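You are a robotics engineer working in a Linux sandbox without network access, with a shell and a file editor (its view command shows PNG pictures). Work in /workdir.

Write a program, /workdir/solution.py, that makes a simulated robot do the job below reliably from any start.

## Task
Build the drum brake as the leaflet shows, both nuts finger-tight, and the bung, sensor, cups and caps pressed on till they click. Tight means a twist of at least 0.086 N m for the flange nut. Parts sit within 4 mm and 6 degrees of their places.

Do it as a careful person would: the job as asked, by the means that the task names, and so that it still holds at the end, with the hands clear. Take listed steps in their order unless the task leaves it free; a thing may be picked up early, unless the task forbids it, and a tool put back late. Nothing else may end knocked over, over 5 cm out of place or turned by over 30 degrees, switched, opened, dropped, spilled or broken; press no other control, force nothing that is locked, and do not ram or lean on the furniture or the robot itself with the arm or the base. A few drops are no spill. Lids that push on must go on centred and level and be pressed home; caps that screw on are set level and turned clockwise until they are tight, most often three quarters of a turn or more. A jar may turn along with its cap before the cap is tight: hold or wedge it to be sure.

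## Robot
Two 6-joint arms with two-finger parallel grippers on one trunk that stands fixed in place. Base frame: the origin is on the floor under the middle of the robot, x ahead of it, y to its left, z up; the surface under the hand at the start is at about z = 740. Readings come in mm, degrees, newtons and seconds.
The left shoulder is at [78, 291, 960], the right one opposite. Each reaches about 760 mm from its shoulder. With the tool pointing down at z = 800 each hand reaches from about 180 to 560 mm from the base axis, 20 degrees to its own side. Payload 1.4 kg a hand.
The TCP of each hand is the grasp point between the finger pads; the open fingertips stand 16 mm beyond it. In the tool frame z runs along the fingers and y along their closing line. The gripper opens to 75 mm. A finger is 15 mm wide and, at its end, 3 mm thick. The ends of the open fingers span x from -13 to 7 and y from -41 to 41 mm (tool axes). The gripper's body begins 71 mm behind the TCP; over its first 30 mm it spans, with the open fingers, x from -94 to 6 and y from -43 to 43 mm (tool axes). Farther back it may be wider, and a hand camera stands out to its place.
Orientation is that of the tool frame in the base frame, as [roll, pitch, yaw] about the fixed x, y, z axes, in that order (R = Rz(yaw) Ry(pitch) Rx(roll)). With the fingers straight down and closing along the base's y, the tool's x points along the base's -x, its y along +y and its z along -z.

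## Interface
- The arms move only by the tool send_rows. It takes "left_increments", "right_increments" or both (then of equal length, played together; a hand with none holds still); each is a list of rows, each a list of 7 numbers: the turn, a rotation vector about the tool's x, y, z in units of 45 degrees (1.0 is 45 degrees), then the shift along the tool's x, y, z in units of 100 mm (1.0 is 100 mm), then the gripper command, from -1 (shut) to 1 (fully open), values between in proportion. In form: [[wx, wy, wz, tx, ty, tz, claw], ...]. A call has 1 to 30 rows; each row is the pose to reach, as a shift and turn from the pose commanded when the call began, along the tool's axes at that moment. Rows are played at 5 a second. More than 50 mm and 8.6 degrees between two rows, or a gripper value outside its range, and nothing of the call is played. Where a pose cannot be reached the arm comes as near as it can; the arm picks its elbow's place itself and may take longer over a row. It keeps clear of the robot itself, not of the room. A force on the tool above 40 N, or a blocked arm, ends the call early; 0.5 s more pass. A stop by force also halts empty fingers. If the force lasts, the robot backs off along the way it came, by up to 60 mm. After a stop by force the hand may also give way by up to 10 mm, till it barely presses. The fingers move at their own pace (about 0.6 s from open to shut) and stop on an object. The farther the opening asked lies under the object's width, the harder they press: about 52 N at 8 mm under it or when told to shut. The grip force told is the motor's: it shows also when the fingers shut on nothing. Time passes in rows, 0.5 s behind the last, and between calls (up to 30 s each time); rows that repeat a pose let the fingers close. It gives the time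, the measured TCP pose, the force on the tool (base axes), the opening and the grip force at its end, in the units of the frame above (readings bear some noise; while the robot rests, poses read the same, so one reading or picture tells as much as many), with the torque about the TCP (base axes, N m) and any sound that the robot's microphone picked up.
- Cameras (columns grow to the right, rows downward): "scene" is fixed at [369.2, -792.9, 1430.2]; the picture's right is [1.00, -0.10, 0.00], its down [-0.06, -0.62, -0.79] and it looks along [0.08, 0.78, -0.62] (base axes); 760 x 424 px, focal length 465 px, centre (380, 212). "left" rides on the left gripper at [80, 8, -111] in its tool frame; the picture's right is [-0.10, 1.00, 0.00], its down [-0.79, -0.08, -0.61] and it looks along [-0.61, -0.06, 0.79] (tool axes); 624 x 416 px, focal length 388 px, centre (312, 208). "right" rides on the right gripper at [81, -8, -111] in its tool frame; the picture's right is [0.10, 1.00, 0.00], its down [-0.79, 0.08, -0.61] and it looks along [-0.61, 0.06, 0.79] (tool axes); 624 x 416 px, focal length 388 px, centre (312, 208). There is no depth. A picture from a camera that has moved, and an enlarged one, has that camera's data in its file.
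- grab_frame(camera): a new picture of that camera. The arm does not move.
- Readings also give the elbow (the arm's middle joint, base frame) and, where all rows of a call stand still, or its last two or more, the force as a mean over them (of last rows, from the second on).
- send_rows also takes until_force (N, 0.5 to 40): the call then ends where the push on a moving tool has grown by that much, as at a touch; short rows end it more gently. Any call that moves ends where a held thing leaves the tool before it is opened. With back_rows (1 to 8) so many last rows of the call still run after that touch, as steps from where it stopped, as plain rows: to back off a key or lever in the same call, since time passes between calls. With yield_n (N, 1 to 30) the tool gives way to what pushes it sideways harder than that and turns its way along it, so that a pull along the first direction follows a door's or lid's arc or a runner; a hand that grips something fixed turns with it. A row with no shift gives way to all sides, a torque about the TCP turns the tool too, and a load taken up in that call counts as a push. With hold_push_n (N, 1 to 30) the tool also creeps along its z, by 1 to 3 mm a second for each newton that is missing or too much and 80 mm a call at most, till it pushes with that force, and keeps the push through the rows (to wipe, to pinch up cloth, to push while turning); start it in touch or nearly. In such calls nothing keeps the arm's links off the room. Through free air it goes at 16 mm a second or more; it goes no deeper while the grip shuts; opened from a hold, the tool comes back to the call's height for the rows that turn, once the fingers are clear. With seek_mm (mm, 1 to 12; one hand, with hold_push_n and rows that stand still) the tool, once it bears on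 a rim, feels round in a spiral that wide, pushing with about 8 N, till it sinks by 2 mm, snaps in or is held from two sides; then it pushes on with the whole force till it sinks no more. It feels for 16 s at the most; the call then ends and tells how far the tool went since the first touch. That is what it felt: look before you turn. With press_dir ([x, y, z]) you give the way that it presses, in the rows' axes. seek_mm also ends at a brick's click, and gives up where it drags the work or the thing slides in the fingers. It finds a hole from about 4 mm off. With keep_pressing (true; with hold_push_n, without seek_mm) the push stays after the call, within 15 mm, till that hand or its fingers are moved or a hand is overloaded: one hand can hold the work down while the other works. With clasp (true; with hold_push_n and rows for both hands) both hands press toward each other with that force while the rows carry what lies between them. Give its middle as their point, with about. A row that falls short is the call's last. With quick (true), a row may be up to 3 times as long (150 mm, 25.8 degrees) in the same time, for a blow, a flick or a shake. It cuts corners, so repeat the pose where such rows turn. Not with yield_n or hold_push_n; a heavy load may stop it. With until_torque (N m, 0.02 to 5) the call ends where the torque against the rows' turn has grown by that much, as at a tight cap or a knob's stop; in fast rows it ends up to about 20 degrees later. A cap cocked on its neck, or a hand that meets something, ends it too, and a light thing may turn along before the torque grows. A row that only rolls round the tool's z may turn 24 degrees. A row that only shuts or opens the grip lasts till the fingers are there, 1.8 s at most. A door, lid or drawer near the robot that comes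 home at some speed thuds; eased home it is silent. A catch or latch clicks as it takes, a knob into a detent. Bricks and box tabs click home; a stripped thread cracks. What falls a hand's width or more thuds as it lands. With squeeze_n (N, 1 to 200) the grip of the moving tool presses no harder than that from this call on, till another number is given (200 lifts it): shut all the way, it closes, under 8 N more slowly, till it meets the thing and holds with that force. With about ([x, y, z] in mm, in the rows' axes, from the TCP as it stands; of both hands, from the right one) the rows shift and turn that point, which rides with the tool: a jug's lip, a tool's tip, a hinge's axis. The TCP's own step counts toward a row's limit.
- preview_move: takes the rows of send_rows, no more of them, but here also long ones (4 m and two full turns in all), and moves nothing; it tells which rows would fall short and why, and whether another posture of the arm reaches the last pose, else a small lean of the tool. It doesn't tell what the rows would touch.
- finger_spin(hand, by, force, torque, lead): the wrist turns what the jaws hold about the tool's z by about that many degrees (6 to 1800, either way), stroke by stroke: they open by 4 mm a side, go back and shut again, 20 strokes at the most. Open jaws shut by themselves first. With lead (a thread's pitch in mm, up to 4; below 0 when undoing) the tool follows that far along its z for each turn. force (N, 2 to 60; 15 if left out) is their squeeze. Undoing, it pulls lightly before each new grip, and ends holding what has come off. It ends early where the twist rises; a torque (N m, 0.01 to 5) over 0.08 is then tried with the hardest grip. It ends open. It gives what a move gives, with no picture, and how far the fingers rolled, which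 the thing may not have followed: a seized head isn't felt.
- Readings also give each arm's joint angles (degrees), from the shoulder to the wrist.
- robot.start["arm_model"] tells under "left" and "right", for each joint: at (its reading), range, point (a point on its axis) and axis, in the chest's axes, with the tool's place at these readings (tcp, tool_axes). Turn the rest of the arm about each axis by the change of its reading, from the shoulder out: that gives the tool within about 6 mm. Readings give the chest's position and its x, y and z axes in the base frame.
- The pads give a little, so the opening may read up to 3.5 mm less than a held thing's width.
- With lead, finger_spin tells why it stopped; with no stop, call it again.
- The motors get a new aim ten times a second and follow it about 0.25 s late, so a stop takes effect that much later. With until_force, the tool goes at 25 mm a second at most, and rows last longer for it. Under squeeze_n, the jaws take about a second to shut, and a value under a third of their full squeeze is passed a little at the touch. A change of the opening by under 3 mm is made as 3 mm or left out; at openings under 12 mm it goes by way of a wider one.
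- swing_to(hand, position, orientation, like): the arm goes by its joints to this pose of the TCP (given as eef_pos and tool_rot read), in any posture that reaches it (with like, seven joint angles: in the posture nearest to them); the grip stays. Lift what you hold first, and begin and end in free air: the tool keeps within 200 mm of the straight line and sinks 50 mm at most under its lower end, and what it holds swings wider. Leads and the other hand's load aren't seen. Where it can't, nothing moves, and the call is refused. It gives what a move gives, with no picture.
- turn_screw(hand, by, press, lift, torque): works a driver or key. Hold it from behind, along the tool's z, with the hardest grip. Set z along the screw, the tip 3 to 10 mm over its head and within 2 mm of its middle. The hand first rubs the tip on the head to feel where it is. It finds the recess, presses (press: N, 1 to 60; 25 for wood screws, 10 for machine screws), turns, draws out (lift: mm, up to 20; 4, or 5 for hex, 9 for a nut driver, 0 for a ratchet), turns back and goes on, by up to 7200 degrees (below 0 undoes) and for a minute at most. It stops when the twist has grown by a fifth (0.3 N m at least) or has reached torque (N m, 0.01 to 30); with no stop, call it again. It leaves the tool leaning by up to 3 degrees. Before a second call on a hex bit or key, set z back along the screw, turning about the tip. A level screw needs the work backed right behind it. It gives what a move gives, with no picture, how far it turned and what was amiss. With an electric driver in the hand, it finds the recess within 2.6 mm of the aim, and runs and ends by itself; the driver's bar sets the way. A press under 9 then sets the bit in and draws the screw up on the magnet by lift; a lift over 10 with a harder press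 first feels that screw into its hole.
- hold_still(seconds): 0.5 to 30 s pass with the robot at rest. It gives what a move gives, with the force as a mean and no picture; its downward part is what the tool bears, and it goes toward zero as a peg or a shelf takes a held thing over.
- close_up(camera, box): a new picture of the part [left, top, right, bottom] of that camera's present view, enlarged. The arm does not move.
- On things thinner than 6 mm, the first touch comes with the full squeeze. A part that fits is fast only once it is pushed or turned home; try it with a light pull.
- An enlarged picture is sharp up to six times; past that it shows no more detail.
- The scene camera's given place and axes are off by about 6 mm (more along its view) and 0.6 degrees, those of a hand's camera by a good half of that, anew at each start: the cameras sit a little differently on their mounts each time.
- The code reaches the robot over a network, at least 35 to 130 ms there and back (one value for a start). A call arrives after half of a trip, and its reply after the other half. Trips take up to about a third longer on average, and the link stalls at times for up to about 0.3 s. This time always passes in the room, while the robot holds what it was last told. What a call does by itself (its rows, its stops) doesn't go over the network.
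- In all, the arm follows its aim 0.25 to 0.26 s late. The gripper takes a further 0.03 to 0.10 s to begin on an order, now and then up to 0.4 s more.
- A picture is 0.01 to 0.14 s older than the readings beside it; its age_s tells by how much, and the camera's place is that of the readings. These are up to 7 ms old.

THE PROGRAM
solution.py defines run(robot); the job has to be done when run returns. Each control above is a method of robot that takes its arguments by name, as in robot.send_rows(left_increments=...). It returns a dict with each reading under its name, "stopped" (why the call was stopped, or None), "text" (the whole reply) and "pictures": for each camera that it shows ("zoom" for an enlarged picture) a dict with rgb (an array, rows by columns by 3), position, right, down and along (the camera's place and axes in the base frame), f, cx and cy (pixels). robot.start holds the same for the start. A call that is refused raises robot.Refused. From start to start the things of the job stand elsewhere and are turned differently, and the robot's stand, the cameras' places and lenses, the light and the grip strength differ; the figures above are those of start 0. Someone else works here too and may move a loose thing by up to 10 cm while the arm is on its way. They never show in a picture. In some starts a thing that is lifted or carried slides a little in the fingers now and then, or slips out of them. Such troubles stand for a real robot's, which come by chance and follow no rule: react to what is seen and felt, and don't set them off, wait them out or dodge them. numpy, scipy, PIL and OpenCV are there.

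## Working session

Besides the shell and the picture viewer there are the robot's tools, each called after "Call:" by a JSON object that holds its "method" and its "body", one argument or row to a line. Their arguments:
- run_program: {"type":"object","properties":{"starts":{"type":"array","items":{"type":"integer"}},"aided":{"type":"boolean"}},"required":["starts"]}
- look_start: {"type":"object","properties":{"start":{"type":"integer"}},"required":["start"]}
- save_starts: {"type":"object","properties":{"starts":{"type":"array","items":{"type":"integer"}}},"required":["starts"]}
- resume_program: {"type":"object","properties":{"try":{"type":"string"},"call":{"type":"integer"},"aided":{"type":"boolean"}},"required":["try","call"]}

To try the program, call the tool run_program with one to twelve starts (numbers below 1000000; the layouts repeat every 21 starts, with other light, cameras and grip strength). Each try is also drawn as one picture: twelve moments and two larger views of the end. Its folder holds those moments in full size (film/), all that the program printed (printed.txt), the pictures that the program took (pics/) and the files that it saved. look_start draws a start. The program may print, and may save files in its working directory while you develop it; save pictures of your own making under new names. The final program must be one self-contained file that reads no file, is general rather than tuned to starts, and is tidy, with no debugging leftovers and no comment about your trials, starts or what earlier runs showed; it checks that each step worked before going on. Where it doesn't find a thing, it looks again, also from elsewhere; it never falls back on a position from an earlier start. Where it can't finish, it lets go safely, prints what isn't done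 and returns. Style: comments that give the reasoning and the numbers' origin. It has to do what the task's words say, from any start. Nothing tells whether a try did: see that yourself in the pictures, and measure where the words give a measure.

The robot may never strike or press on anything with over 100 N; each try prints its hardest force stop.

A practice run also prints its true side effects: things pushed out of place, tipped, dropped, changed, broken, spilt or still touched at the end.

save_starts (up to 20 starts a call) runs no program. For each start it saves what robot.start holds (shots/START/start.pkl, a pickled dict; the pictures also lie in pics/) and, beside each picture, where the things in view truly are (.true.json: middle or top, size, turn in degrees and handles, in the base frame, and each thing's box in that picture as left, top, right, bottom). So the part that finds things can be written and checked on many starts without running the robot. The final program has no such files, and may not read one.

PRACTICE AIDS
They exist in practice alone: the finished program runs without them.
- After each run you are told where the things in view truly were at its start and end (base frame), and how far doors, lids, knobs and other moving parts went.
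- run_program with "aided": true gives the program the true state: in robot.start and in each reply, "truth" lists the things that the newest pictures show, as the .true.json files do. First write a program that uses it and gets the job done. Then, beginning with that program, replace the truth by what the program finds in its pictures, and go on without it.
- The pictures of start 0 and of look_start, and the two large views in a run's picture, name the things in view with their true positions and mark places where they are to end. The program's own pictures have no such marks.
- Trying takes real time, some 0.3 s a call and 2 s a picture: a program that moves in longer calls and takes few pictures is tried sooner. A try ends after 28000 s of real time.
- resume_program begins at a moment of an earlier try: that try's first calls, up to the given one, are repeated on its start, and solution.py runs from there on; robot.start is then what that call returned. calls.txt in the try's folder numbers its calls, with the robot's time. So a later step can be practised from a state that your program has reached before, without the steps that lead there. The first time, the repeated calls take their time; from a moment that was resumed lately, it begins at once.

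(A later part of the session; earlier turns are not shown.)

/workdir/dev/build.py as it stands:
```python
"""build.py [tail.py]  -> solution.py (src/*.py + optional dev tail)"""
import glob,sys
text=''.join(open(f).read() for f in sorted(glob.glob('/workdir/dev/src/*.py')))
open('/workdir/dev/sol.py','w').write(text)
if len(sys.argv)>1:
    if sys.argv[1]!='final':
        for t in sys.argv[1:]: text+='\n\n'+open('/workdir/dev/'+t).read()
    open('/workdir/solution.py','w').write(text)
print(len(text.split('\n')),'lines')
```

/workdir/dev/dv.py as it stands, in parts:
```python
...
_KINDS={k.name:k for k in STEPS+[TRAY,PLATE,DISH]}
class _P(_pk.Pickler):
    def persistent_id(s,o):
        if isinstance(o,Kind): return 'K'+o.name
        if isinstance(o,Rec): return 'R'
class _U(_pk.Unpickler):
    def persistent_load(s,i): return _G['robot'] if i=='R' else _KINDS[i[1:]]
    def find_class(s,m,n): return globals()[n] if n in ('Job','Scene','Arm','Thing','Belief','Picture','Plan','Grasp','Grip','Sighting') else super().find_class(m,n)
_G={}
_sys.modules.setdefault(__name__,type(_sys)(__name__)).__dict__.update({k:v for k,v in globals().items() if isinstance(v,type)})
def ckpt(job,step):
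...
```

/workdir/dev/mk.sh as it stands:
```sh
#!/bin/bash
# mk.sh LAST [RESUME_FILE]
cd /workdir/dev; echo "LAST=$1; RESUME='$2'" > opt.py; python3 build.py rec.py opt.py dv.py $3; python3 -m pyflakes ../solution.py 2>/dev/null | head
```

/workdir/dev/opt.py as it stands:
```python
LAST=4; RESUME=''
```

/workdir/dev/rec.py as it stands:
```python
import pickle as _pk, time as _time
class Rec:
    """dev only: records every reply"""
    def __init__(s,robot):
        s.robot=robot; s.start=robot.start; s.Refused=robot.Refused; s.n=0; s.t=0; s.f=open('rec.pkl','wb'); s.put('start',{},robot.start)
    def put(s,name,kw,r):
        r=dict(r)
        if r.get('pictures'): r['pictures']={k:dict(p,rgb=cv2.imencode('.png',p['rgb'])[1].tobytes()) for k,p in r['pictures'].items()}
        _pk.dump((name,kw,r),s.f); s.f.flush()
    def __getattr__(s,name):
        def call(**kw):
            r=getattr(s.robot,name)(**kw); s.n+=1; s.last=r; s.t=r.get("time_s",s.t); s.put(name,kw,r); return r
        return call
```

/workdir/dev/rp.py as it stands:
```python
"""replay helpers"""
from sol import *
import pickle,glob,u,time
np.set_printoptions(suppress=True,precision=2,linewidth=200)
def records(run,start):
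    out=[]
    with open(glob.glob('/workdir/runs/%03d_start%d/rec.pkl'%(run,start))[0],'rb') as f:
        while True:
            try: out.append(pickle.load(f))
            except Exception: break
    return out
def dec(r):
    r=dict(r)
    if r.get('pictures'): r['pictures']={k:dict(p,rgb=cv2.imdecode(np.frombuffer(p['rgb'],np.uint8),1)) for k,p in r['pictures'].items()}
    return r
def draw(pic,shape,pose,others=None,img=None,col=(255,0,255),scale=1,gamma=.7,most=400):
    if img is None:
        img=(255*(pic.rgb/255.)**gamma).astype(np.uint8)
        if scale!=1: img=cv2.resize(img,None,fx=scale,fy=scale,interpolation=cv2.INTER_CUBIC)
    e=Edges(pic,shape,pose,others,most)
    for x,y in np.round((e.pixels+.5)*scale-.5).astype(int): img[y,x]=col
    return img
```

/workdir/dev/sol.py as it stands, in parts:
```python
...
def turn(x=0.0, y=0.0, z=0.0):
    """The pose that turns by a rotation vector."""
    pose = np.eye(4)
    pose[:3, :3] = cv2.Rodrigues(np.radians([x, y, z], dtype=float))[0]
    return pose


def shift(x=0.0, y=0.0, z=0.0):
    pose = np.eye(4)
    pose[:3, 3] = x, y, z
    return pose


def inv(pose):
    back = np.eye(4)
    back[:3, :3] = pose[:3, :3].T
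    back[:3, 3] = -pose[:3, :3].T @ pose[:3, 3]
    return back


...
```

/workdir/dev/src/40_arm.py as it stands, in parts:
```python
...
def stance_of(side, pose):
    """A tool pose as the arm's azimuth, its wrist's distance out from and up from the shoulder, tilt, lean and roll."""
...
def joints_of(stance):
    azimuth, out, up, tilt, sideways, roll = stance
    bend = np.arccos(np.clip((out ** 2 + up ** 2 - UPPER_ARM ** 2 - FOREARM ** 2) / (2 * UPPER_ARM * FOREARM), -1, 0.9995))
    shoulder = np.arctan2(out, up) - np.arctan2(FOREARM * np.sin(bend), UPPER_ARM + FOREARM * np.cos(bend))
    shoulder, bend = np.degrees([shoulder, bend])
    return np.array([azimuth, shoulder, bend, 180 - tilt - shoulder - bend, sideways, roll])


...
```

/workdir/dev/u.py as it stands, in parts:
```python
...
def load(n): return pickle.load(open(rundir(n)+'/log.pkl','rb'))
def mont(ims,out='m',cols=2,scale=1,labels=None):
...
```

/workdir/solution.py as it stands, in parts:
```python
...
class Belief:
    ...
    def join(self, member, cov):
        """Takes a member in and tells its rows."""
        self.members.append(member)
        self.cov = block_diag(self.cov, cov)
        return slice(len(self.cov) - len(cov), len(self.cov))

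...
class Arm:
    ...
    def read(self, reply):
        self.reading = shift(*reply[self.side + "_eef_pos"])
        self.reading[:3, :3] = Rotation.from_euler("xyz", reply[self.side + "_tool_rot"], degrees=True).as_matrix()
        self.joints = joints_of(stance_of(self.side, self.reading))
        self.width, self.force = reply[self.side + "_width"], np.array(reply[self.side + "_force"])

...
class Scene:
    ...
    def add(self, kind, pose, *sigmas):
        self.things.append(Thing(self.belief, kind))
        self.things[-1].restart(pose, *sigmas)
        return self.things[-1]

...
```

```bash
cd /workdir/dev; python3 -m pyflakes --version; python3 - <<'E'
p='dv.py'; s=open(p).read()
s=s.replace("        if isinstance(o,Rec): return 'R'\n","        if isinstance(o,Rec): return 'R'\n        if isinstance(o,type) and globals().get(o.__name__) is o and o.__module__==__name__: return 'C'+o.__name__\n")
s=s.replace("return _G['robot'] if i=='R' else _KINDS[i[1:]]","return _G['robot'] if i=='R' else globals()[i[1:]] if i[0]=='C' else _KINDS[i[1:]]")
s='\n'.join(l for l in s.split('\n') if 'def find_class' not in l and '_sys.modules' not in l)
open(p,'w').write(s)
E
./mk.sh 4; mkdir -p /tmp/w; cd /tmp/w; python3 - <<'E'
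import runpy,pickle,sys
g=runpy.run_path('/workdir/solution.py')
class R: start=pickle.load(open('/workdir/shots/1/start.pkl','rb')); Refused=Exception
G=g['run'].__globals__
r=G['_G']['robot']=G['Rec'](R); j=G['Job'](r); j.scene.add(G['NUT'],G['shift'](),1,1,1,1,1,1); G['ckpt'](j,0); print(G['_U'](open('ck_000.pkl','rb')).load())
E
tail -22 /workdir/runs/012_start1/log.txt; grep -h see /workdir/runs/012_start1/log.txt | cut -c1-90 | head -20
```

```text
1508 lines
(<<run_path>.Job object at 0x7fc17054ead0>, 0)
backing plate [532.3  45.7 774.6] 1 0
hold-down spring [ 562.5 -246.8  746.2] 0 0
spring cup [ 447.0 -271.2  744.5] 0 0
flange nut [337.2 106.8 745.9] 20 0
leading shoe [518.4 169.1 756.5] 5 0
hold-down spring [ 616.7 -241.4  746.2] 0 0
pivot cap [ 467.1 -212.1  745.0] 0 0
anchor block [466.7 382.6 749.0] 160 0
flange nut [325.6 -38.9 745.9] 40 0
trailing shoe [512.9 -73.8 756.5] -16 0
pivot cap [ 399.1 -210.8  745.0] -0 0
wheel cylinder [391.4 235.2 757.0] 0 0
red spring [ 760.3 -257.8  746.0] 5 0
bung [379.3 344.6 748.0] 0 0
spring cup [ 675.4 -421.7  744.5] 0 0
pawl [653.0 403.5 760.5] 89 0
blue spring [ 687.9 -273.3  746.0] 171 0
cover plate [537.6 397.6 754.5] 175 0
sensor [324.6   7.7 757.0] -0 0
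tray [615.9 405.1 746.5] 178 0
strut [585.0 395.8 762.5] -2 0
handbrake lever [688.2 398.9 760.5] 88 0
    see backing pl q0.78 n3679 moved [-0.1  0.1  2.7 -1.3 -1.2 -0.0]
    see backing pl q0.74 n3647 moved [-0.1 -3.0  0.6 -0.3 -0.2 -0.1]
    see backing pl q0.78 n3622 moved [-1.0 -0.1 -0.1  0.2  0.2 -0.0]
    see backing pl q0.79 n2768 moved [-3.2 -2.1 -1.4 -0.3  0.4  0.0]
    see backing pl q0.71 n803 moved [-3.8  0.2 -1.7  0.1  0.1 -0.1]
    see backing pl q0.76 n1233 moved [ 0.4  0.2 -0.3  0.1 -0.1  0.0]
    see backing pl q0.74 n1933 moved [ 1.0  0.6 -0.0 -0.0 -0.2  0.0]
    see backing pl q0.69 n1157 moved [ 0.9  0.5 -0.1  0.0 -0.1  0.0]
    see backing pl q0.78 n3557 moved [ 7.0 -8.0 -3.6 -1.0  0.5 -0.9]
    see backing pl q0.74 n3788 moved [-1.1  3.9  0.4 -0.1  0.6  0.1]
    see backing pl q0.78 n3638 moved [0.3 2.3 1.6 0.5 0.1 0.4]
    see backing pl q0.77 n2752 moved [-3.4  0.2 -2.3 -0.0  0.3  0.1]
    see backing pl q0.64 n458 moved [-6.6 -0.0 -3.1 -0.2  0.3  0.4]
    see backing pl q0.70 n944 moved [ 0.2 -1.5 -1.7 -0.3  0.1 -0.0]
    see backing pl q0.69 n1542 moved [ 1.3 -0.3 -0.2 -0.1 -0.1 -0.0]
    see backing pl q0.59 n771 moved [ 0.0 -1.1 -0.7 -0.1 -0.0  0.0]
python3.13: No module named pyflakes
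```

Call:
{"method": "run_program", "body": {
  "starts": [1],
  "aided": true
}}

```text
start 1: the program ran to its end; ended at 273 s after 204 calls; force stops 0; side effects: none; picture: runs/013_start1/film.png
truly, at the start (base frame, mm): wheel cylinder middle [398.0, 240.0, 757.0], turned -89.0 degrees; anchor block middle [471.0, 382.0, 749.0], turned -110.0 degrees; anchor cover plate middle [540.0, 403.0, 754.0], turned -92.0 degrees; leading brake shoe middle [524.0, 176.0, 756.0], turned -84.0 degrees; green hold-down spring middle [559.0, -255.0, 747.0], turned -66.0 degrees; trailing brake shoe middle [510.0, -89.0, 756.0], turned -107.0 degrees; green hold-down spring middle [615.0, -249.0, 747.0], turned -63.0 degrees; handbrake lever middle [689.0, 399.0, 760.0], turned -2.0 degrees; adjuster pawl middle [655.0, 402.0, 760.0], turned -2.0 degrees; adjuster strut middle [592.0, 401.0, 757.0], turned -92.0 degrees; red return spring middle [757.0, -275.0, 746.0], turned -87.0 degrees; blue return spring middle [689.0, -283.0, 746.0], turned -99.0 degrees; spring cup middle [443.0, -276.0, 744.0], turned -62.0 degrees; teal pivot cap middle [465.0, -218.0, 745.0], turned -80.0 degrees; flange nut middle [344.0, 105.0, 746.0], turned -68.0 degrees; spring cup middle [545.0, -330.0, 744.0], turned -73.0 degrees
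truly, at the end (base frame, mm): wheel cylinder middle [607.0, 40.0, 785.0], turned 90.0 degrees; anchor block middle [457.0, 40.0, 777.0], turned 90.0 degrees; anchor cover plate middle [540.0, 403.0, 754.0], turned -92.0 degrees; leading brake shoe middle [524.0, 176.0, 756.0], turned -84.0 degrees; green hold-down spring middle [559.0, -255.0, 747.0], turned -66.0 degrees; trailing brake shoe middle [510.0, -89.0, 756.0], turned -107.0 degrees; green hold-down spring middle [615.0, -249.0, 747.0], turned -63.0 degrees; handbrake lever middle [689.0, 399.0, 760.0], turned -2.0 degrees; adjuster pawl middle [655.0, 402.0, 760.0], turned -2.0 degrees; adjuster strut middle [592.0, 401.0, 757.0], turned -92.0 degrees; red return spring middle [757.0, -275.0, 746.0], turned -87.0 degrees; blue return spring middle [689.0, -283.0, 746.0], turned -99.0 degrees; spring cup middle [443.0, -276.0, 744.0], turned -62.0 degrees; teal pivot cap middle [465.0, -218.0, 745.0], turned -80.0 degrees; flange nut middle [344.0, 105.0, 746.0], turned -68.0 degrees; spring cup middle [545.0, -330.0, 744.0], turned -73.0 degrees
```

```bash
cd /workdir/runs/013_start1; sed -n '/#### ckpt/,$p' log.txt | awk '/===== 2/{exit} {print}' | cut -c1-330 | sed 's/  */ /g'
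```

```text
#### ckpt call 54 step 0 t 94.8 cpu 36
===== 0 sensor
plan sensor [324.7 6.7 740.0] -0 left cost 0.2 lean 16 w19 slide 0 (array([16.0, 0.8, 2.8]), array([15.9, -0.7, -2.4]))
55 travel r by [-256.0 -135.1 26.5] miss [ 0.6 2.1 -2.1] 0.3 lag [-0.4 -1.3 2.0] f[ 1.9 -1.3 0.0] w74.9
57 travel l by [ 33.1 -369.3 -102.0] miss [ 1.5 -0.2 3.1] 0.3 lag [-0.3 1.2 -2.8] f[0.3 0.2 1.6] w33.1
 see sensor q0.75 n1195 moved [ 6.6 1.0 1.1 -0.2 -0.2 -0.2]
59 glide l by [ 4.8 1.6 -33.9] miss [-1.5 0.6 -1.0] 0.1 lag [ 0.9 0.1 -1.7] f[0.2 0.5 1.7] w27.0
 see sensor q0.73 n1313 moved [-1.6 -1.0 0.2 -0.1 0.0 -1.3]
61 glide l by [-0.0 -1.5 1.2] miss [ 0.1 1.1 -1.4] 0.4 lag [ 0.6 -1.1 -0.4] f[-1.7 1.6 0.0] w27.0
62 glide l by [-0.1 -1.1 1.4] miss [ 0.9 -1.2 0.4] 0.4 lag [-0.2 -0.0 -0.3] f[-0.4 0.5 -0.9] w27.0
63 glide l by [-0.9 1.2 -0.4] miss [-1.5 1.0 -1.3] 0.2 lag [ 0.6 -1.6 1.1] f[ 1.3 -1.1 -0.8] w27.0
64 glide l by [ 1.5 -1.0 1.3] miss [ 1.0 -1.3 1.4] 0.3 lag [-0.3 -0.2 -0.4] f[-1.5 1.8 0.9] w27.0
65 glide l by [-1.0 1.3 -1.4] miss [-0.2 -0.4 0.5] 0.2 lag [ 0.1 0.2 -0.5] f[ 0.6 -1.2 0.3] w27.0
66 glide l by [ 0.2 0.4 -22.6] miss [0.1 0.2 0.7] 0.3 lag [ 0.0 -0.0 -1.2] f[0.0 0.6 1.4] w27.0
67 glide l by [-0.1 -0.2 -1.7] miss [-0.7 1.1 -1.2] 0.1 lag [ 0.4 -1.4 0.1] f[-1.9 1.0 -0.1] w27.0
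68 glide l by [ 0.7 -1.1 1.2] miss [ 1.3 -1.5 0.3] 0.1 lag [-0.8 0.2 -0.3] f[-2.1 1.9 1.0] w27.0
69 glide l by [-1.3 1.5 -0.3] miss [-1.2 1.2 -1.5] 0.5 lag [ 0.5 -0.9 1.3] f[ 0.2 -1.5 -1.1] w27.0
70 glide l by [ 1.2 -1.2 1.5] miss [ 0.4 -0.6 0.2] 0.2 lag [ 0.1 -0.2 1.1] f[-0.1 1.2 0.2] w27.0
71 send l [326.4 10.1 772.4] f[-0.3 0.5 0.1] w17.3
72 glide l by [ 0.0 0.0 40.0] miss [-0.3 0.4 -0.7] 0.0 lag [ 1.1 -0.5 1.4] f[ 1.3 -1.8 -1.3] w17.3
 see sensor q0.75 n1176 moved [-0.1 -0.1 0.4 -0.1 -0.1 -0.1]
74 travel l by [176.7 65.0 14.3] miss [-1.6 0.2 2.2] 0.2 lag [ 1.1 -1.3 -1.8] f[1.7 0.3 0.0] w17.3
 see backing pl q0.72 n4212 moved [-2.5 -2.2 -0.6 -0.2 0.3 -0.2]
 see sensor q0.72 n456 moved [-0.1 0.1 0.1 -0.0 -0.1 -0.0]
76 glide l by [ -0.4 -2.2 -13.9] miss [ 0.3 -0.5 1.0] 0.1 lag [ 0.7 -0.8 -2.9] f[-0.4 0.8 1.3] w17.3
77 glide l by [-0.3 0.5 -1.0] miss [-0.3 -0.6 -0.2] 0.2 lag [ 1.3 -0.0 -1.9] f[-2.4 0.7 0.2] w17.6
 see backing pl q0.78 n1698 moved [ 0.4 0.8 -0.5 -0.0 -0.1 0.1]
 see sensor q0.70 n1208 moved [-0.2 0.2 0.3 0.0 -0.2 0.0]
79 glide l by [ 0.9 1.1 -0.6] miss [-0.3 -0.3 0.2] 0.0 lag [ 1.7 0.3 -2.0] f[-1.1 0.3 -0.7] w17.6
80 glide l by [ 0.3 0.3 -0.2] miss [ 0.8 0.1 -0.9] 0.1 lag [ 0.9 0.2 -0.9] f[-4.2 2.1 -0.3] w17.6
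81 glide l by [-0.8 -0.1 0.9] miss [ 0.7 0.1 -1.3] 0.0 lag [ 0.0 -0.3 0.5] f[ 1.6 -0.6 -0.3] w17.6
82 glide l by [-0.7 -0.1 1.3] miss [ 0.1 0.5 -1.3] 0.1 lag [-0.2 -0.9 1.7] f[ 2.7 -0.3 -0.7] w17.6
83 glide l by [-0.1 -0.5 1.3] miss [ 0.1 0.0 -0.3] 0.1 lag [-0.3 -0.9 2.0] f[-0.4 -0.3 -1.4] w17.6
 see backing pl q0.77 n1685 moved [ 0.4 0.7 -0.0 0.0 -0.1 0.1]
 see sensor q0.72 n1197 moved [-0.1 0.1 0.2 0.0 -0.1 -0.0]
85 glide l by [0.3 0.5 0.1] miss [ 0.9 -1.1 1.9] 0.2 lag [-0.8 0.6 0.7] f[-0.8 0.4 -1.5] w17.6
86 glide l by [-0.9 1.1 -1.9] miss [-0.0 0.1 0.1] 0.4 lag [-0.9 0.7 -0.2] f[ 0.3 -0.4 -0.4] w17.6
 see backing pl q0.78 n1695 moved [ 0.0 0.6 -0.3 0.0 0.0 0.1]
 see sensor q0.70 n1202 moved [-0.1 0.0 0.1 -0.0 -0.1 0.1]
88 glide l by [ 0.1 0.4 -9.5] miss [ 0.3 -0.1 1.1] 0.2 lag [-1.1 1.2 -1.4] f[-3.2 2.2 0.6] w17.6
89 glide l by [-0.3 0.1 -6.1] miss [ 0.0 -0.3 1.8] 0.3 lag [-1.2 1.5 -3.2] f[-1.4 1.1 2.9] w17.6
90 send l [500.5 76.4 793.4] f[-4.6 2.1 28.9] w17.6 {'hold_push_n': 30} TEXT heard: snap
 see backing pl q0.11 n1016 moved [ 0.0 -0.0 -0.0 -0.0 -0.0 -0.0]
 see sensor q0.56 n1044 moved [-0.1 0.1 0.1 0.0 -0.1 0.1]
92 send l [503.2 74.9 799.9] f[-2.9 1.1 0.0] w27.4
93 glide l by [ 0.0 0.0 45.0] miss [ -2.4 1.7 -29.5] 1.2 lag [-0.5 -0.1 22.3] f[-0.5 -0.5 -1.4] w27.4
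 see backing pl q0.76 n1585 moved [ 0.2 0.0 0.3 -0.0 -0.0 -0.0]
 see sensor q0.37 n1111 moved [ 0.0 0.0 -0.0 0.0 0.0 0.0]
===== True [array([-3.0, 1.5, -7.9, 0.0, 0.2, 0.2])]
#### ckpt call 94 step 1 t 140.6 cpu 38
===== 1 bung
plan bung [379.6 342.3 740.0] 0 left cost 1.1 lean 20 w18 slide 0 (array([19.8, 2.7, 7.5]), array([19.9, 0.8, 2.3]))
95 travel l by [-124.6 264.8 4.0] miss [ 2.8 -0.4 -19.1] 0.8 lag [-2.9 -0.5 18.5] f[-0.5 0.3 1.9] w32.4
 see bung q0.78 n723 moved [-0.3 5.2 -0.1 0.1 0.1 -0.5]
97 glide l by [ -3.0 5.6 -22.8] miss [ 0.3 -1.0 0.0] 0.5 lag [-3.2 0.5 18.5] f[-0.7 -0.3 1.3] w26.6
 see bung q0.80 n724 moved [-0.1 1.5 0.0 0.1 0.1 -0.1]
99 glide l by [-0.4 2.5 0.0] miss [0.5 0.9 0.4] 0.3 lag [-3.6 -0.6 18.1] f[-0.8 -1.6 0.7] w26.6
100 glide l by [-0.5 -0.9 -0.4] miss [-0.5 0.8 -0.8] 0.2 lag [-3.0 -1.2 19.0] f[-0.1 0.2 0.2] w26.6
101 glide l by [ 0.5 -0.8 0.8] miss [ 0.2 -0.1 -0.2] 0.1 lag [-3.0 -1.0 19.6] f[-0.8 0.7 -0.8] w26.6
102 glide l by [ -0.2 0.1 -12.0] miss [-1.5 -0.3 1.4] 0.3 lag [-1.7 0.5 18.3] f[-2.0 -1.3 1.1] w26.6
103 glide l by [ 1.5 0.3 -2.4] miss [ 0.6 0.6 -0.5] 0.3 lag [-2.2 -0.8 18.8] f[ 0.3 -0.3 1.2] w26.6
104 glide l by [-0.6 -0.6 0.5] miss [-0.5 0.3 -0.8] 0.2 lag [-1.7 -1.1 19.7] f[ 1.6 0.2 -0.5] w26.6
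105 glide l by [ 0.5 -0.3 0.8] miss [ 0.1 -0.4 -0.6] 0.1 lag [-1.6 -0.7 20.6] f[ 0.4 0.3 -1.5] w26.6
106 send l [377.4 346.3 764.3] f[ 0.8 -0.3 0.0] w15.5
107 glide l by [ 0.0 0.0 40.0] miss [ 0.9 0.1 -0.4] 0.1 lag [-4.0 -0.5 19.8] f[-0.3 -0.2 -1.5] w15.5
 see bung q0.74 n529 moved [ 1.1 0.2 -0.0 0.1 0.6 -0.0]
109 travel l by [ 126.7 -321.4 8.7] miss [ 2.8 0.5 -14.8] 0.4 lag [-2.0 0.6 15.1] f[-1.0 -0.3 1.7] w16.2
 see backing pl q0.74 n4182 moved [ 0.9 1.8 -0.3 0.1 -0.1 0.3]
 see bung q0.67 n214 moved [ 0.0 -0.0 -0.1 0.0 0.0 -0.0]
111 glide l by [-1.8 1.1 3.5] miss [ 1.5 -0.9 -4.1] 0.2 lag [-3.6 1.5 19.1] f[ 3.0 -2.9 2.3] w16.6
112 glide l by [-1.5 0.9 4.1] miss [-0.3 0.2 -1.8] 0.2 lag [-3.6 0.9 20.8] f[ 2.3 -2.2 -1.2] w16.6
113 glide l by [ 0.3 -0.2 1.8] miss [-1.4 0.9 -0.4] 0.3 lag [-2.1 0.1 21.3] f[-1.2 -0.7 -1.1] w16.6
114 glide l by [ 1.4 -0.9 0.4] miss [ 0.6 -0.3 2.8] 0.4 lag [-2.8 0.5 18.2] f[-1.6 1.3 -0.4] w16.6
115 glide l by [-0.6 0.3 -2.8] miss [-1.3 0.8 -0.7] 0.4 lag [-1.5 -0.5 19.0] f[ 0.5 -0.5 0.1] w16.6
116 glide l by [ 1.3 -0.8 0.7] miss [ 0.4 -0.2 0.9] 0.3 lag [-1.7 -0.1 18.1] f[-2.3 0.8 0.6] w16.6
 see backing pl q0.70 n2466 moved [ 0.4 -0.3 0.2 -0.1 -0.0 0.0]
 see bung q0.71 n571 moved [-0.4 0.3 0.3 -0.0 0.2 -0.1]
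118 glide l by [ 0.3 -0.3 -9.9] miss [ 0.4 -0.9 3.6] 0.4 lag [-2.1 0.6 14.5] f[-1.9 0.7 5.8] w16.6
119 send l [505.2 22.5 793.7] f[-4.3 2.8 7.2] w16.6 {'hold_push_n': 6, 'seek_mm': 3} TEXT the left tool went since the first touch: [0.3, 0.1, -1.8]
120 glide l by [ 0.1 2.3 -1.6] miss [ 0.2 -1.3 0.4] 0.6 lag [-0.3 1.3 -0.4] f[-2.7 0.3 12.0] w16.6
121 send l [504.5 24.8 786.2] f[-7.2 4.3 28.5] w16.6 {'hold_push_n': 30}
 see backing pl q0.08 n1904 moved [ 0.0 0.0 -0.0 -0.0 0.0 0.0]
 see bung q0.77 n560 moved [-0.2 0.2 0.2 -0.0 0.1 -0.0]
123 send l [505.8 23.1 793.6] f[-0.1 0.8 0.4] w26.3
124 glide l by [ 0.0 0.0 45.0] miss [ 0.5 2.8 -29.0] 1.0 lag [-1.0 0.6 20.7] f[ 3.3 -2.6 -0.3] w26.3
 see backing pl q0.65 n2173 moved [ 0.1 -0.4 0.9 -0.0 -0.1 0.0]
 see bung q0.31 n429 moved [-0.0 0.0 0.0 0.0 -0.0 0.0]
===== True [array([-1.3, 0.4, -7.1, -0.1, 0.6, -0.2])]
#### ckpt call 125 step 2 t 192.3 cpu 41
```

```bash
cd /workdir/dev; python3 - <<'E'
from rp import *
R=records(13,1)
for i in list(range(88,96))+list(range(118,126)):
    n,k,r=R[i]
    if n=='send_rows':
        rows=np.array(list(k.values())[0]); print(i,len(rows),rows[-1][3:6]*100,r['time_s'],r['left_eef_pos'],r['left_force'],r.get('left_mean force'),r['left_width'],[x for x in r if not x.startswith(('left','right','chest')) and x not in('text','truth','pictures','time_s','stopped')])
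    else: p=list(r['pictures'].values())[0]; print(i,n,p['position'],p.get('age_s'))
print(R[90][2]['heard'],list(R[119][2].items())[-8:-2])
E
sed -n '/===== 2/,$p' ../runs/013_start1/log.txt | grep -v "glide l by \[ *-\?[0-2]\.[0-9] *-\?[0-2]\.[0-9] *-\?[0-2]\.[0-9]\]" | cut -c1-250 | sed 's/  */ /g'
```

```text
88 4 [3.26 0.38 9.58] 133.5 [506.8, 66.1, 806.5] [-3.2, 2.2, 0.6] None 17.6 []
89 2 [ 2.12 -0.12  5.76] 134.4 [506.5, 65.9, 802.2] [-1.4, 1.1, 2.9] None 17.6 []
90 12 [0. 0. 0.] 137.4 [503.8, 67.7, 793.5] [-4.6, 2.1, 28.9] [-3.9, 1.81, 24.85] 17.6 ['heard']
91 close_up [413.5 131.  875.2] 0.048
92 1 [0. 0. 0.] 139.4 [506.5, 65.8, 800.8] [-2.9, 1.1, 0.0] [-0.57, 0.64, 0.56] 27.4 []
93 3 [-13.16  -0.3  -42.84] 140.6 [504.3, 67.8, 816.0] [-0.5, -0.5, -1.4] None 27.4 []
94 close_up [414.1 130.6 898.5] 0.046
95 20 [236.55 170.25 -52.82] 147.2 [384.4, 337.2, 799.6] [-0.5, 0.3, 1.9] None 32.4 []
118 4 [3.33 1.42 9.28] 168.3 [509.1, 15.6, 797.0] [-1.9, 0.7, 5.8] None 16.6 []
119 3 [0. 0. 0.] 185.1 [508.7, 14.4, 794.7] [-4.3, 2.8, 7.2] [-1.69, 0.82, 7.23] 16.6 ['the left tool went since the first touch']
120 1 [1.06 2.28 0.41] 185.8 [509.4, 15.5, 794.3] [-2.7, 0.3, 12.0] None 16.6 []
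121 12 [0. 0. 0.] 188.8 [508.1, 17.1, 787.2] [-7.2, 4.3, 28.5] [-5.96, 2.76, 26.72] 16.6 []
122 close_up [411.7  84.3 858.2] 0.04
123 1 [0. 0. 0.] 191.1 [509.3, 14.7, 795.4] [-0.1, 0.8, 0.4] [-0.82, 0.56, -0.29] 26.3 []
124 3 [-17.03  -0.72 -41.46] 192.3 [509.1, 16.5, 811.3] [3.3, -2.6, -0.3] None 26.3 []
125 close_up [411.5  83.7 881.6] 0.045
snap [('right_joint angles', [-18.2, 4.6, 0.0, 112.5, 64.2, 91.0, 0.6]), ('right_elbow', [98.9, -312.9, 1222.9]), ("left joints allow a turn about the tool's z of", [120.0, -120.0]), ('the left tool went since the first touch', [0.3, 0.1, -1.8]), ('chest position', [-0.2, 0.0, 959.8]), ('chest axes', [[1.0, 0.0, 0.0002], [0.0, 1.0, 0.0], [-0.0002, 0.0, 1.0]])]
===== 2 anchor block
plan anchor block [468.0 382.6 740.0] 160 left cost 0.7 lean 4 w20 slide 0 (array([ 2.3, 3.3, 55.0]), array([ 2.4, -3.2, -53.1]))
126 travel l by [-38.0 356.9 7.7] miss [ 0.8 -3.4 -16.8] 1.0 lag [-0.8 2.4 16.1] f[-1.1 0.5 2.1] w34.6
 see anchor blo q0.61 n1246 moved [-4.1 4.2 -0.5 -0.1 -0.2 -0.0]
128 glide l by [ -4.8 7.4 -21.7] miss [-0.3 -0.4 -0.9] 0.5 lag [-0.5 2.9 17.1] f[-0.2 0.4 1.1] w28.4
 see anchor blo q0.71 n1321 moved [-0.3 2.2 0.2 -0.2 -0.1 0.2]
132 glide l by [ 0.0 -0.0 -15.3] miss [-1.0 1.5 1.9] 0.4 lag [-0.1 0.9 17.3] f[-2.1 -0.2 0.8] w28.4
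134 send l [465.4 387.8 761.6] f[-3.2 0.1 0.4] w19.1
135 glide l by [ 0.0 0.0 40.0] miss [-0.6 -0.4 -4.0] 0.2 lag [ 0.6 -0.6 21.0] f[ 0.8 0.1 -2.1] w19.1
 see anchor blo q0.83 n1006 moved [ 0.2 0.6 0.2 -0.1 -0.2 0.2]
138 travel l by [ -10.8 -343.8 42.9] miss [ 3.6 1.5 -13.9] 1.7 lag [-2.9 -0.6 14.1] f[ 2.1 -1.1 8.7] w19.1
 see backing pl q0.72 n2636 moved [-2.3 -1.6 -1.1 -0.2 0.4 -0.1]
 see anchor blo q0.77 n440 moved [-0.0 0.1 0.2 -0.0 -0.0 -0.0]
140 glide l by [-5.5 -2.9 2.1] miss [ 2.5 0.7 -2.0] 0.6 lag [-5.4 -1.2 16.2] f[ 1.5 -0.4 5.5] w19.1
143 glide l by [1.0 0.4 3.0] miss [-2.3 -0.8 0.7] 0.5 lag [-3.3 0.2 20.2] f[-4.3 2.5 -1.5] w19.1
 see backing pl q0.63 n1968 moved [ 0.2 0.5 0.9 0.1 0.1 -0.1]
 see anchor blo q0.80 n820 moved [ 0.0 0.1 0.1 -0.1 0.0 0.0]
 see backing pl q0.63 n2229 moved [ 0.3 -0.5 0.8 -0.0 -0.0 -0.1]
 see anchor blo q0.80 n801 moved [ 0.0 0.1 0.1 -0.0 0.0 0.0]
154 glide l by [-0.2 -0.0 -9.9] miss [ 0.4 -0.0 1.3] 0.1 lag [-1.5 -0.4 18.1] f[ 1.0 0.4 -0.8] w19.1
155 glide l by [ -0.4 0.0 -33.3] miss [-0.1 0.4 1.0] 0.1 lag [-1.3 -0.8 17.2] f[ 1.3 -0.8 4.4] w19.1
 see backing pl q0.60 n2060 moved [-0.1 0.6 -0.6 0.1 0.1 -0.0]
 see anchor blo q0.77 n765 moved [ 0.0 0.0 0.0 0.0 0.0 -0.0]
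157 send l [454.2 42.7 790.0] f[1.0 0.9 0.1] w28.1
158 glide l by [ 0.0 0.0 45.0] miss [-0.6 -0.1 -6.2] 0.3 lag [-0.8 -0.3 22.8] f[-0.4 0.3 -1.1] w28.1
 see backing pl q0.61 n2200 moved [-0.1 0.1 0.2 0.0 0.1 -0.0]
 see anchor blo q0.79 n1114 moved [ 0.0 0.2 0.5 -0.2 -0.1 -0.0]
===== True [array([ 0.1, -0.0, 0.9, -0.0, -0.2, -0.0])]
#### ckpt call 159 step 3 t 230.9 cpu 43
===== 3 wheel cylinder
plan wheel cylinder [395.4 235.6 740.0] 0 left cost 3.9 lean 20 w26 slide 0 (array([-17.2, 10.2, -67.3]), array([ 16.4, -11.4, 108.7]))
160 travel l by [-56.1 193.5 -2.7] miss [ 0.6 -1.4 -18.1] 1.0 lag [-1.0 0.7 17.6] f[ 0.7 -0.3 0.3] w40.0
 see wheel cyli q0.76 n1456 moved [-3.9 8.2 -0.6 0.1 0.3 0.7]
162 glide l by [ -4.2 9.6 -14.1] miss [-0.5 1.1 0.2] 0.1 lag [-0.6 -0.4 17.4] f[-0.1 0.2 1.1] w34.2
 see wheel cyli q0.75 n1236 moved [ 0.1 0.3 -0.1 -0.0 0.0 0.1]
165 glide l by [ -0.3 -0.3 -22.4] miss [0.5 0.3 0.3] 0.4 lag [-1.4 -0.7 17.4] f[ 0.1 -0.2 0.7] w34.2
167 send l [395.9 243.7 771.5] f[ 0.4 -0.4 5.0] w26.3
168 glide l by [ 0.0 0.0 40.0] miss [ 1.4 -2.5 -6.3] 1.2 lag [-3.9 1.0 22.6] f[-0.3 -0.2 -4.4] w25.9
 see wheel cyli q0.77 n1252 moved [-0.4 -0.1 -0.5 0.3 0.5 0.1]
171 travel l by [ 203.8 -197.1 15.1] miss [ -0.1 -0.4 -15.8] 1.0 lag [-0.3 -1.0 16.3] f[ 0.8 0.2 -1.3] w25.9
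 see backing pl q0.72 n1921 moved [ 2.4 -0.8 0.3 -0.3 -0.3 0.0]
 see wheel cyli q0.77 n707 moved [ 0.0 0.0 -0.1 -0.1 0.1 -0.1]
173 glide l by [ 2.2 -0.3 5.5] miss [-0.9 1.5 -4.9] 0.9 lag [ 0.5 -2.7 21.5] f[-6.0 0.8 -1.9] w25.9
174 glide l by [ 0.9 -1.5 4.9] miss [-1.3 1.6 -3.6] 0.6 lag [ 1.7 -4.3 25.0] f[ 5.4 -2.4 -2.6] w25.9
175 glide l by [ 1.3 -1.6 3.6] miss [0.5 0.2 1.4] 0.4 lag [ 1.1 -4.4 23.0] f[-2.7 0.9 -3.0] w25.9
 see backing pl q0.64 n1477 moved [ 0.8 1.0 0.2 -0.1 -0.2 0.1]
 see wheel cyli q0.74 n1258 moved [-0.2 -0.1 0.1 -0.2 0.4 -0.0]
180 glide l by [ 1.6 -0.1 4.6] miss [ 1.5 -0.9 2.6] 0.6 lag [ 0.8 -3.4 23.4] f[-3.3 0.8 -2.2] w25.9
 see backing pl q0.64 n1348 moved [ 0.5 -0.4 1.0 -0.2 -0.1 0.0]
 see wheel cyli q0.75 n1247 moved [-0.0 -0.0 0.1 -0.1 0.1 -0.1]
187 glide l by [-3.9 1.3 -5.4] miss [-1.0 0.6 -1.9] 0.5 lag [ 1.8 -2.9 23.1] f[ 2.8 0.4 -2.2] w25.9
 see backing pl q0.65 n1392 moved [ 0.7 0.4 0.5 -0.1 -0.1 0.1]
 see wheel cyli q0.75 n1248 moved [ 0.0 -0.0 0.1 -0.1 -0.1 -0.0]
197 glide l by [-1.3 0.5 -3.2] miss [-0.8 0.3 -1.6] 0.4 lag [ 2.6 -3.3 24.0] f[ 1.4 -1.0 -2.4] w25.9
199 glide l by [ -1.3 0.4 -11.4] miss [-1.2 0.3 -0.2] 0.3 lag [ 2.5 -3.2 21.8] f[-5.2 1.6 -2.9] w25.9
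 see backing pl q0.63 n1330 moved [ 0.0 0.0 -0.3 -0.1 0.0 0.0]
 see wheel cyli q0.74 n1209 moved [ 0.0 -0.0 0.0 -0.0 -0.0 -0.0]
202 send l [603.0 43.1 801.7] f[ 0.0 -1.0 0.0] w34.2
203 glide l by [ 0.0 0.0 45.0] miss [ 1.8 -0.6 -1.3] 0.7 lag [-1.5 -1.2 20.5] f[ 0.4 -0.5 -0.8] w34.2
 see backing pl q0.62 n1955 moved [-0.5 0.4 -0.1 0.1 0.1 -0.0]
 see wheel cyli q0.78 n1149 moved [ 1.7 0.0 -0.5 0.8 -0.2 -0.2]
===== True [array([ 0.4, 0.4, -0.5, 0.9, 0.1, -0.3])]
#### ckpt call 204 step 4 t 272.9 cpu 45
```

```bash
cd /workdir/dev; python3 - <<'E'
from rp import *
R=records(13,1)
class Rb: start=dec(R[0][2])
def pose(r,s='left'):
    P=shift(*r[s+'_eef_pos']); P[:3,:3]=Rotation.from_euler('xyz',r[s+'_tool_rot'],degrees=True).as_matrix(); return P
cmd=pose(R[0][2]); J=lambda P:joints_of(stance_of('left',P)); prev=None
for i,(n,k,r) in enumerate(R[:90]):
    if n=='send_rows' and 'left_increments' in k:
        row=np.array(k['left_increments'][-1]); new=cmd@shift(*row[3:6]*100)@turn(*row[:3]*45); rd=pose(r)
        if i>58: print(i,'dc',J(new)-J(cmd),'dq',J(rd)-J(prev),'lag',J(new)-J(rd))
        cmd=new; prev=rd
    elif n in('close_up','grab_frame') and i>58:
        p=list(r['pictures'].values())[0]; st=Rb.start['pictures']['left']
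        M=inv(pose(R[0][2]))@np.r_[st['position'],1]
        print(i,'   camera drift',np.array(p['position'])-(prev@M)[:3])
E
```

```text
59 dc [ 0.92  4.05  2.5  -6.96 -0.03 -0.98] dq [ 0.88  3.83  3.09 -7.31  0.07 -0.75] lag [ 0.02  0.22  0.13 -0.49  0.13 -0.22]
60    camera drift [-0.74  0.01  0.04]
61 dc [-0.37 -0.07 -0.26  0.18 -0.5  -1.24] dq [-0.4  -0.05  0.08 -0.23 -0.07 -1.14] lag [ 0.05  0.2  -0.21 -0.08 -0.3  -0.32]
62 dc [-0.12 -0.08 -0.31  0.36  0.03  0.12] dq [-0.13  0.04 -0.48  0.24 -0.05 -0.16] lag [ 0.06  0.07 -0.05  0.05 -0.21 -0.04]
63 dc [ 0.12 -0.28  0.47 -0.25 -0.   -0.02] dq [ 0.23 -0.3   0.84 -0.45 -0.11 -0.03] lag [-0.05  0.09 -0.43  0.24 -0.11 -0.02]
64 dc [ 0.12  0.21 -0.6   0.47 -0.02 -0.06] dq [ 0.03  0.14 -0.84  0.5   0.09 -0.03] lag [ 0.03  0.16 -0.19  0.21 -0.21 -0.05]
65 dc [ 0.04 -0.2   0.6  -0.48 -0.01 -0.02] dq [ 0.   -0.03  0.23 -0.01 -0.1  -0.  ] lag [ 0.07 -0.01  0.18 -0.27 -0.12 -0.08]
66 dc [ 0.17  3.09  1.08 -3.99 -0.17  0.1 ] dq [ 0.12  2.86  1.32 -4.18 -0.01 -0.02] lag [ 0.12  0.22 -0.06 -0.08 -0.28  0.04]
67 dc [-0.2   0.24  0.05 -0.29  0.01  0.03] dq [-0.12  0.27  0.35 -0.53  0.01  0.02] lag [ 0.04  0.2  -0.37  0.15 -0.28  0.05]
68 dc [-0.13  0.04 -0.44  0.4   0.01  0.03] dq [-0.11  0.26 -0.91  0.56 -0.1   0.01] lag [ 0.02 -0.02  0.11 -0.   -0.17  0.07]
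69 dc [ 0.06 -0.37  0.61 -0.32 -0.   -0.01] dq [ 0.04 -0.13  0.57 -0.04 -0.01 -0.03] lag [ 0.04 -0.26  0.15 -0.28 -0.16  0.09]
70 dc [ 0.06  0.15 -0.58  0.51 -0.   -0.01] dq [ 0.03  0.14 -0.58  0.34 -0.01 -0.03] lag [ 0.07 -0.25  0.15 -0.12 -0.16  0.11]
71 dc [0. 0. 0. 0. 0. 0.] dq [ 0.05 -0.18  0.22 -0.14 -0.08  0.05] lag [ 0.02 -0.07 -0.07  0.02 -0.07  0.06]
72 dc [ 0.   -5.05 -2.5   7.55 -0.   -0.  ] dq [-0.08 -5.07 -2.28  7.35 -0.01 -0.02] lag [ 0.1  -0.04 -0.29  0.22 -0.07  0.08]
73    camera drift [-0.69  0.14 -0.07]
74 dc [ 20.4   21.07 -40.09  19.34  -0.58  -3.13] dq [ 20.52  20.61 -40.05  19.76  -0.49  -3.06] lag [-0.02  0.42 -0.33 -0.2  -0.16  0.01]
75    camera drift [-0.65 -0.36  0.18]
76 dc [-0.48  1.1   1.19 -2.3   0.07  0.24] dq [-0.52  1.07  1.01 -2.18  0.09  0.3 ] lag [ 0.01  0.44 -0.14 -0.31 -0.19 -0.05]
77 dc [ 0.25 -0.16  0.38 -0.31 -0.01 -0.04] dq [ 0.17  0.07  0.17 -0.13 -0.12 -0.07] lag [ 0.09  0.22  0.07 -0.49 -0.08 -0.02]
78    camera drift [-0.46  0.02  0.09]
79 dc [ 0.23  0.11 -0.1  -0.03 -0.04 -0.15] dq [ 0.18  0.08 -0.05 -0.03 -0.02 -0.08] lag [ 0.14  0.25  0.02 -0.49 -0.1  -0.1 ]
80 dc [ 0.05  0.03 -0.05  0.   -0.01 -0.05] dq [ 0.07  0.28 -0.26 -0.02  0.08 -0.06] lag [ 0.12  0.01  0.23 -0.47 -0.19 -0.08]
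81 dc [-0.33 -0.34  0.22  0.01  0.01  0.05] dq [-0.23 -0.09  0.09 -0.1   0.01  0.03] lag [ 0.03 -0.24  0.37 -0.36 -0.18 -0.07]
82 dc [-0.1  -0.26  0.16  0.09  0.01  0.05] dq [-0.03 -0.08  0.1   0.07  0.01  0.03] lag [-0.04 -0.42  0.42 -0.34 -0.18 -0.04]
83 dc [-0.07 -0.07 -0.17  0.24  0.01  0.05] dq [-0.06 -0.02 -0.2   0.22 -0.01 -0.03] lag [-0.05 -0.47  0.45 -0.32 -0.16  0.04]
84    camera drift [-0.58 -0.33 -0.02]
85 dc [ 0.31  0.01 -0.02  0.02 -0.02 -0.07] dq [ 0.19  0.11 -0.5   0.29 -0.    0.01] lag [ 0.07 -0.57  0.93 -0.59 -0.18 -0.04]
86 dc [ 0.24  0.4  -0.36  0.53 -0.37 -0.04] dq [ 0.28 -0.12  0.46 -0.22 -0.49  0.02] lag [ 0.03 -0.05  0.11  0.16 -0.05 -0.1 ]
87    camera drift [-0.33  0.04  0.25]
88 dc [-0.01  1.33 -0.16 -0.57  0.13 -0.06] dq [-0.05  1.24 -0.29 -0.46  0.14  0.04] lag [ 0.07  0.03  0.24  0.05 -0.06 -0.2 ]
89 dc [-0.01  0.47  0.56 -0.95 -0.05 -0.12] dq [ 0.    0.07  0.9  -1.17 -0.14 -0.09] lag [ 0.05  0.42 -0.1   0.26  0.03 -0.23]
```

```bash
cd /workdir/dev; cat > ov.py <<'E'
import sys,glob,cv2,u
d=glob.glob('/workdir/runs/%03d_start%s'%(int(sys.argv[1]),sys.argv[2]))[0]
ims=[cv2.imread(d+'/o_%04d.jpg'%int(n))[...,::-1] for n in sys.argv[3:]]
u.mont(ims,'a',2 if len(ims)<=4 else 3,1 if len(ims)<=4 else .75,sys.argv[3:])
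E
python3 ov.py 13 1 87 94 108 117 122 125
```

```text
(no output)
```

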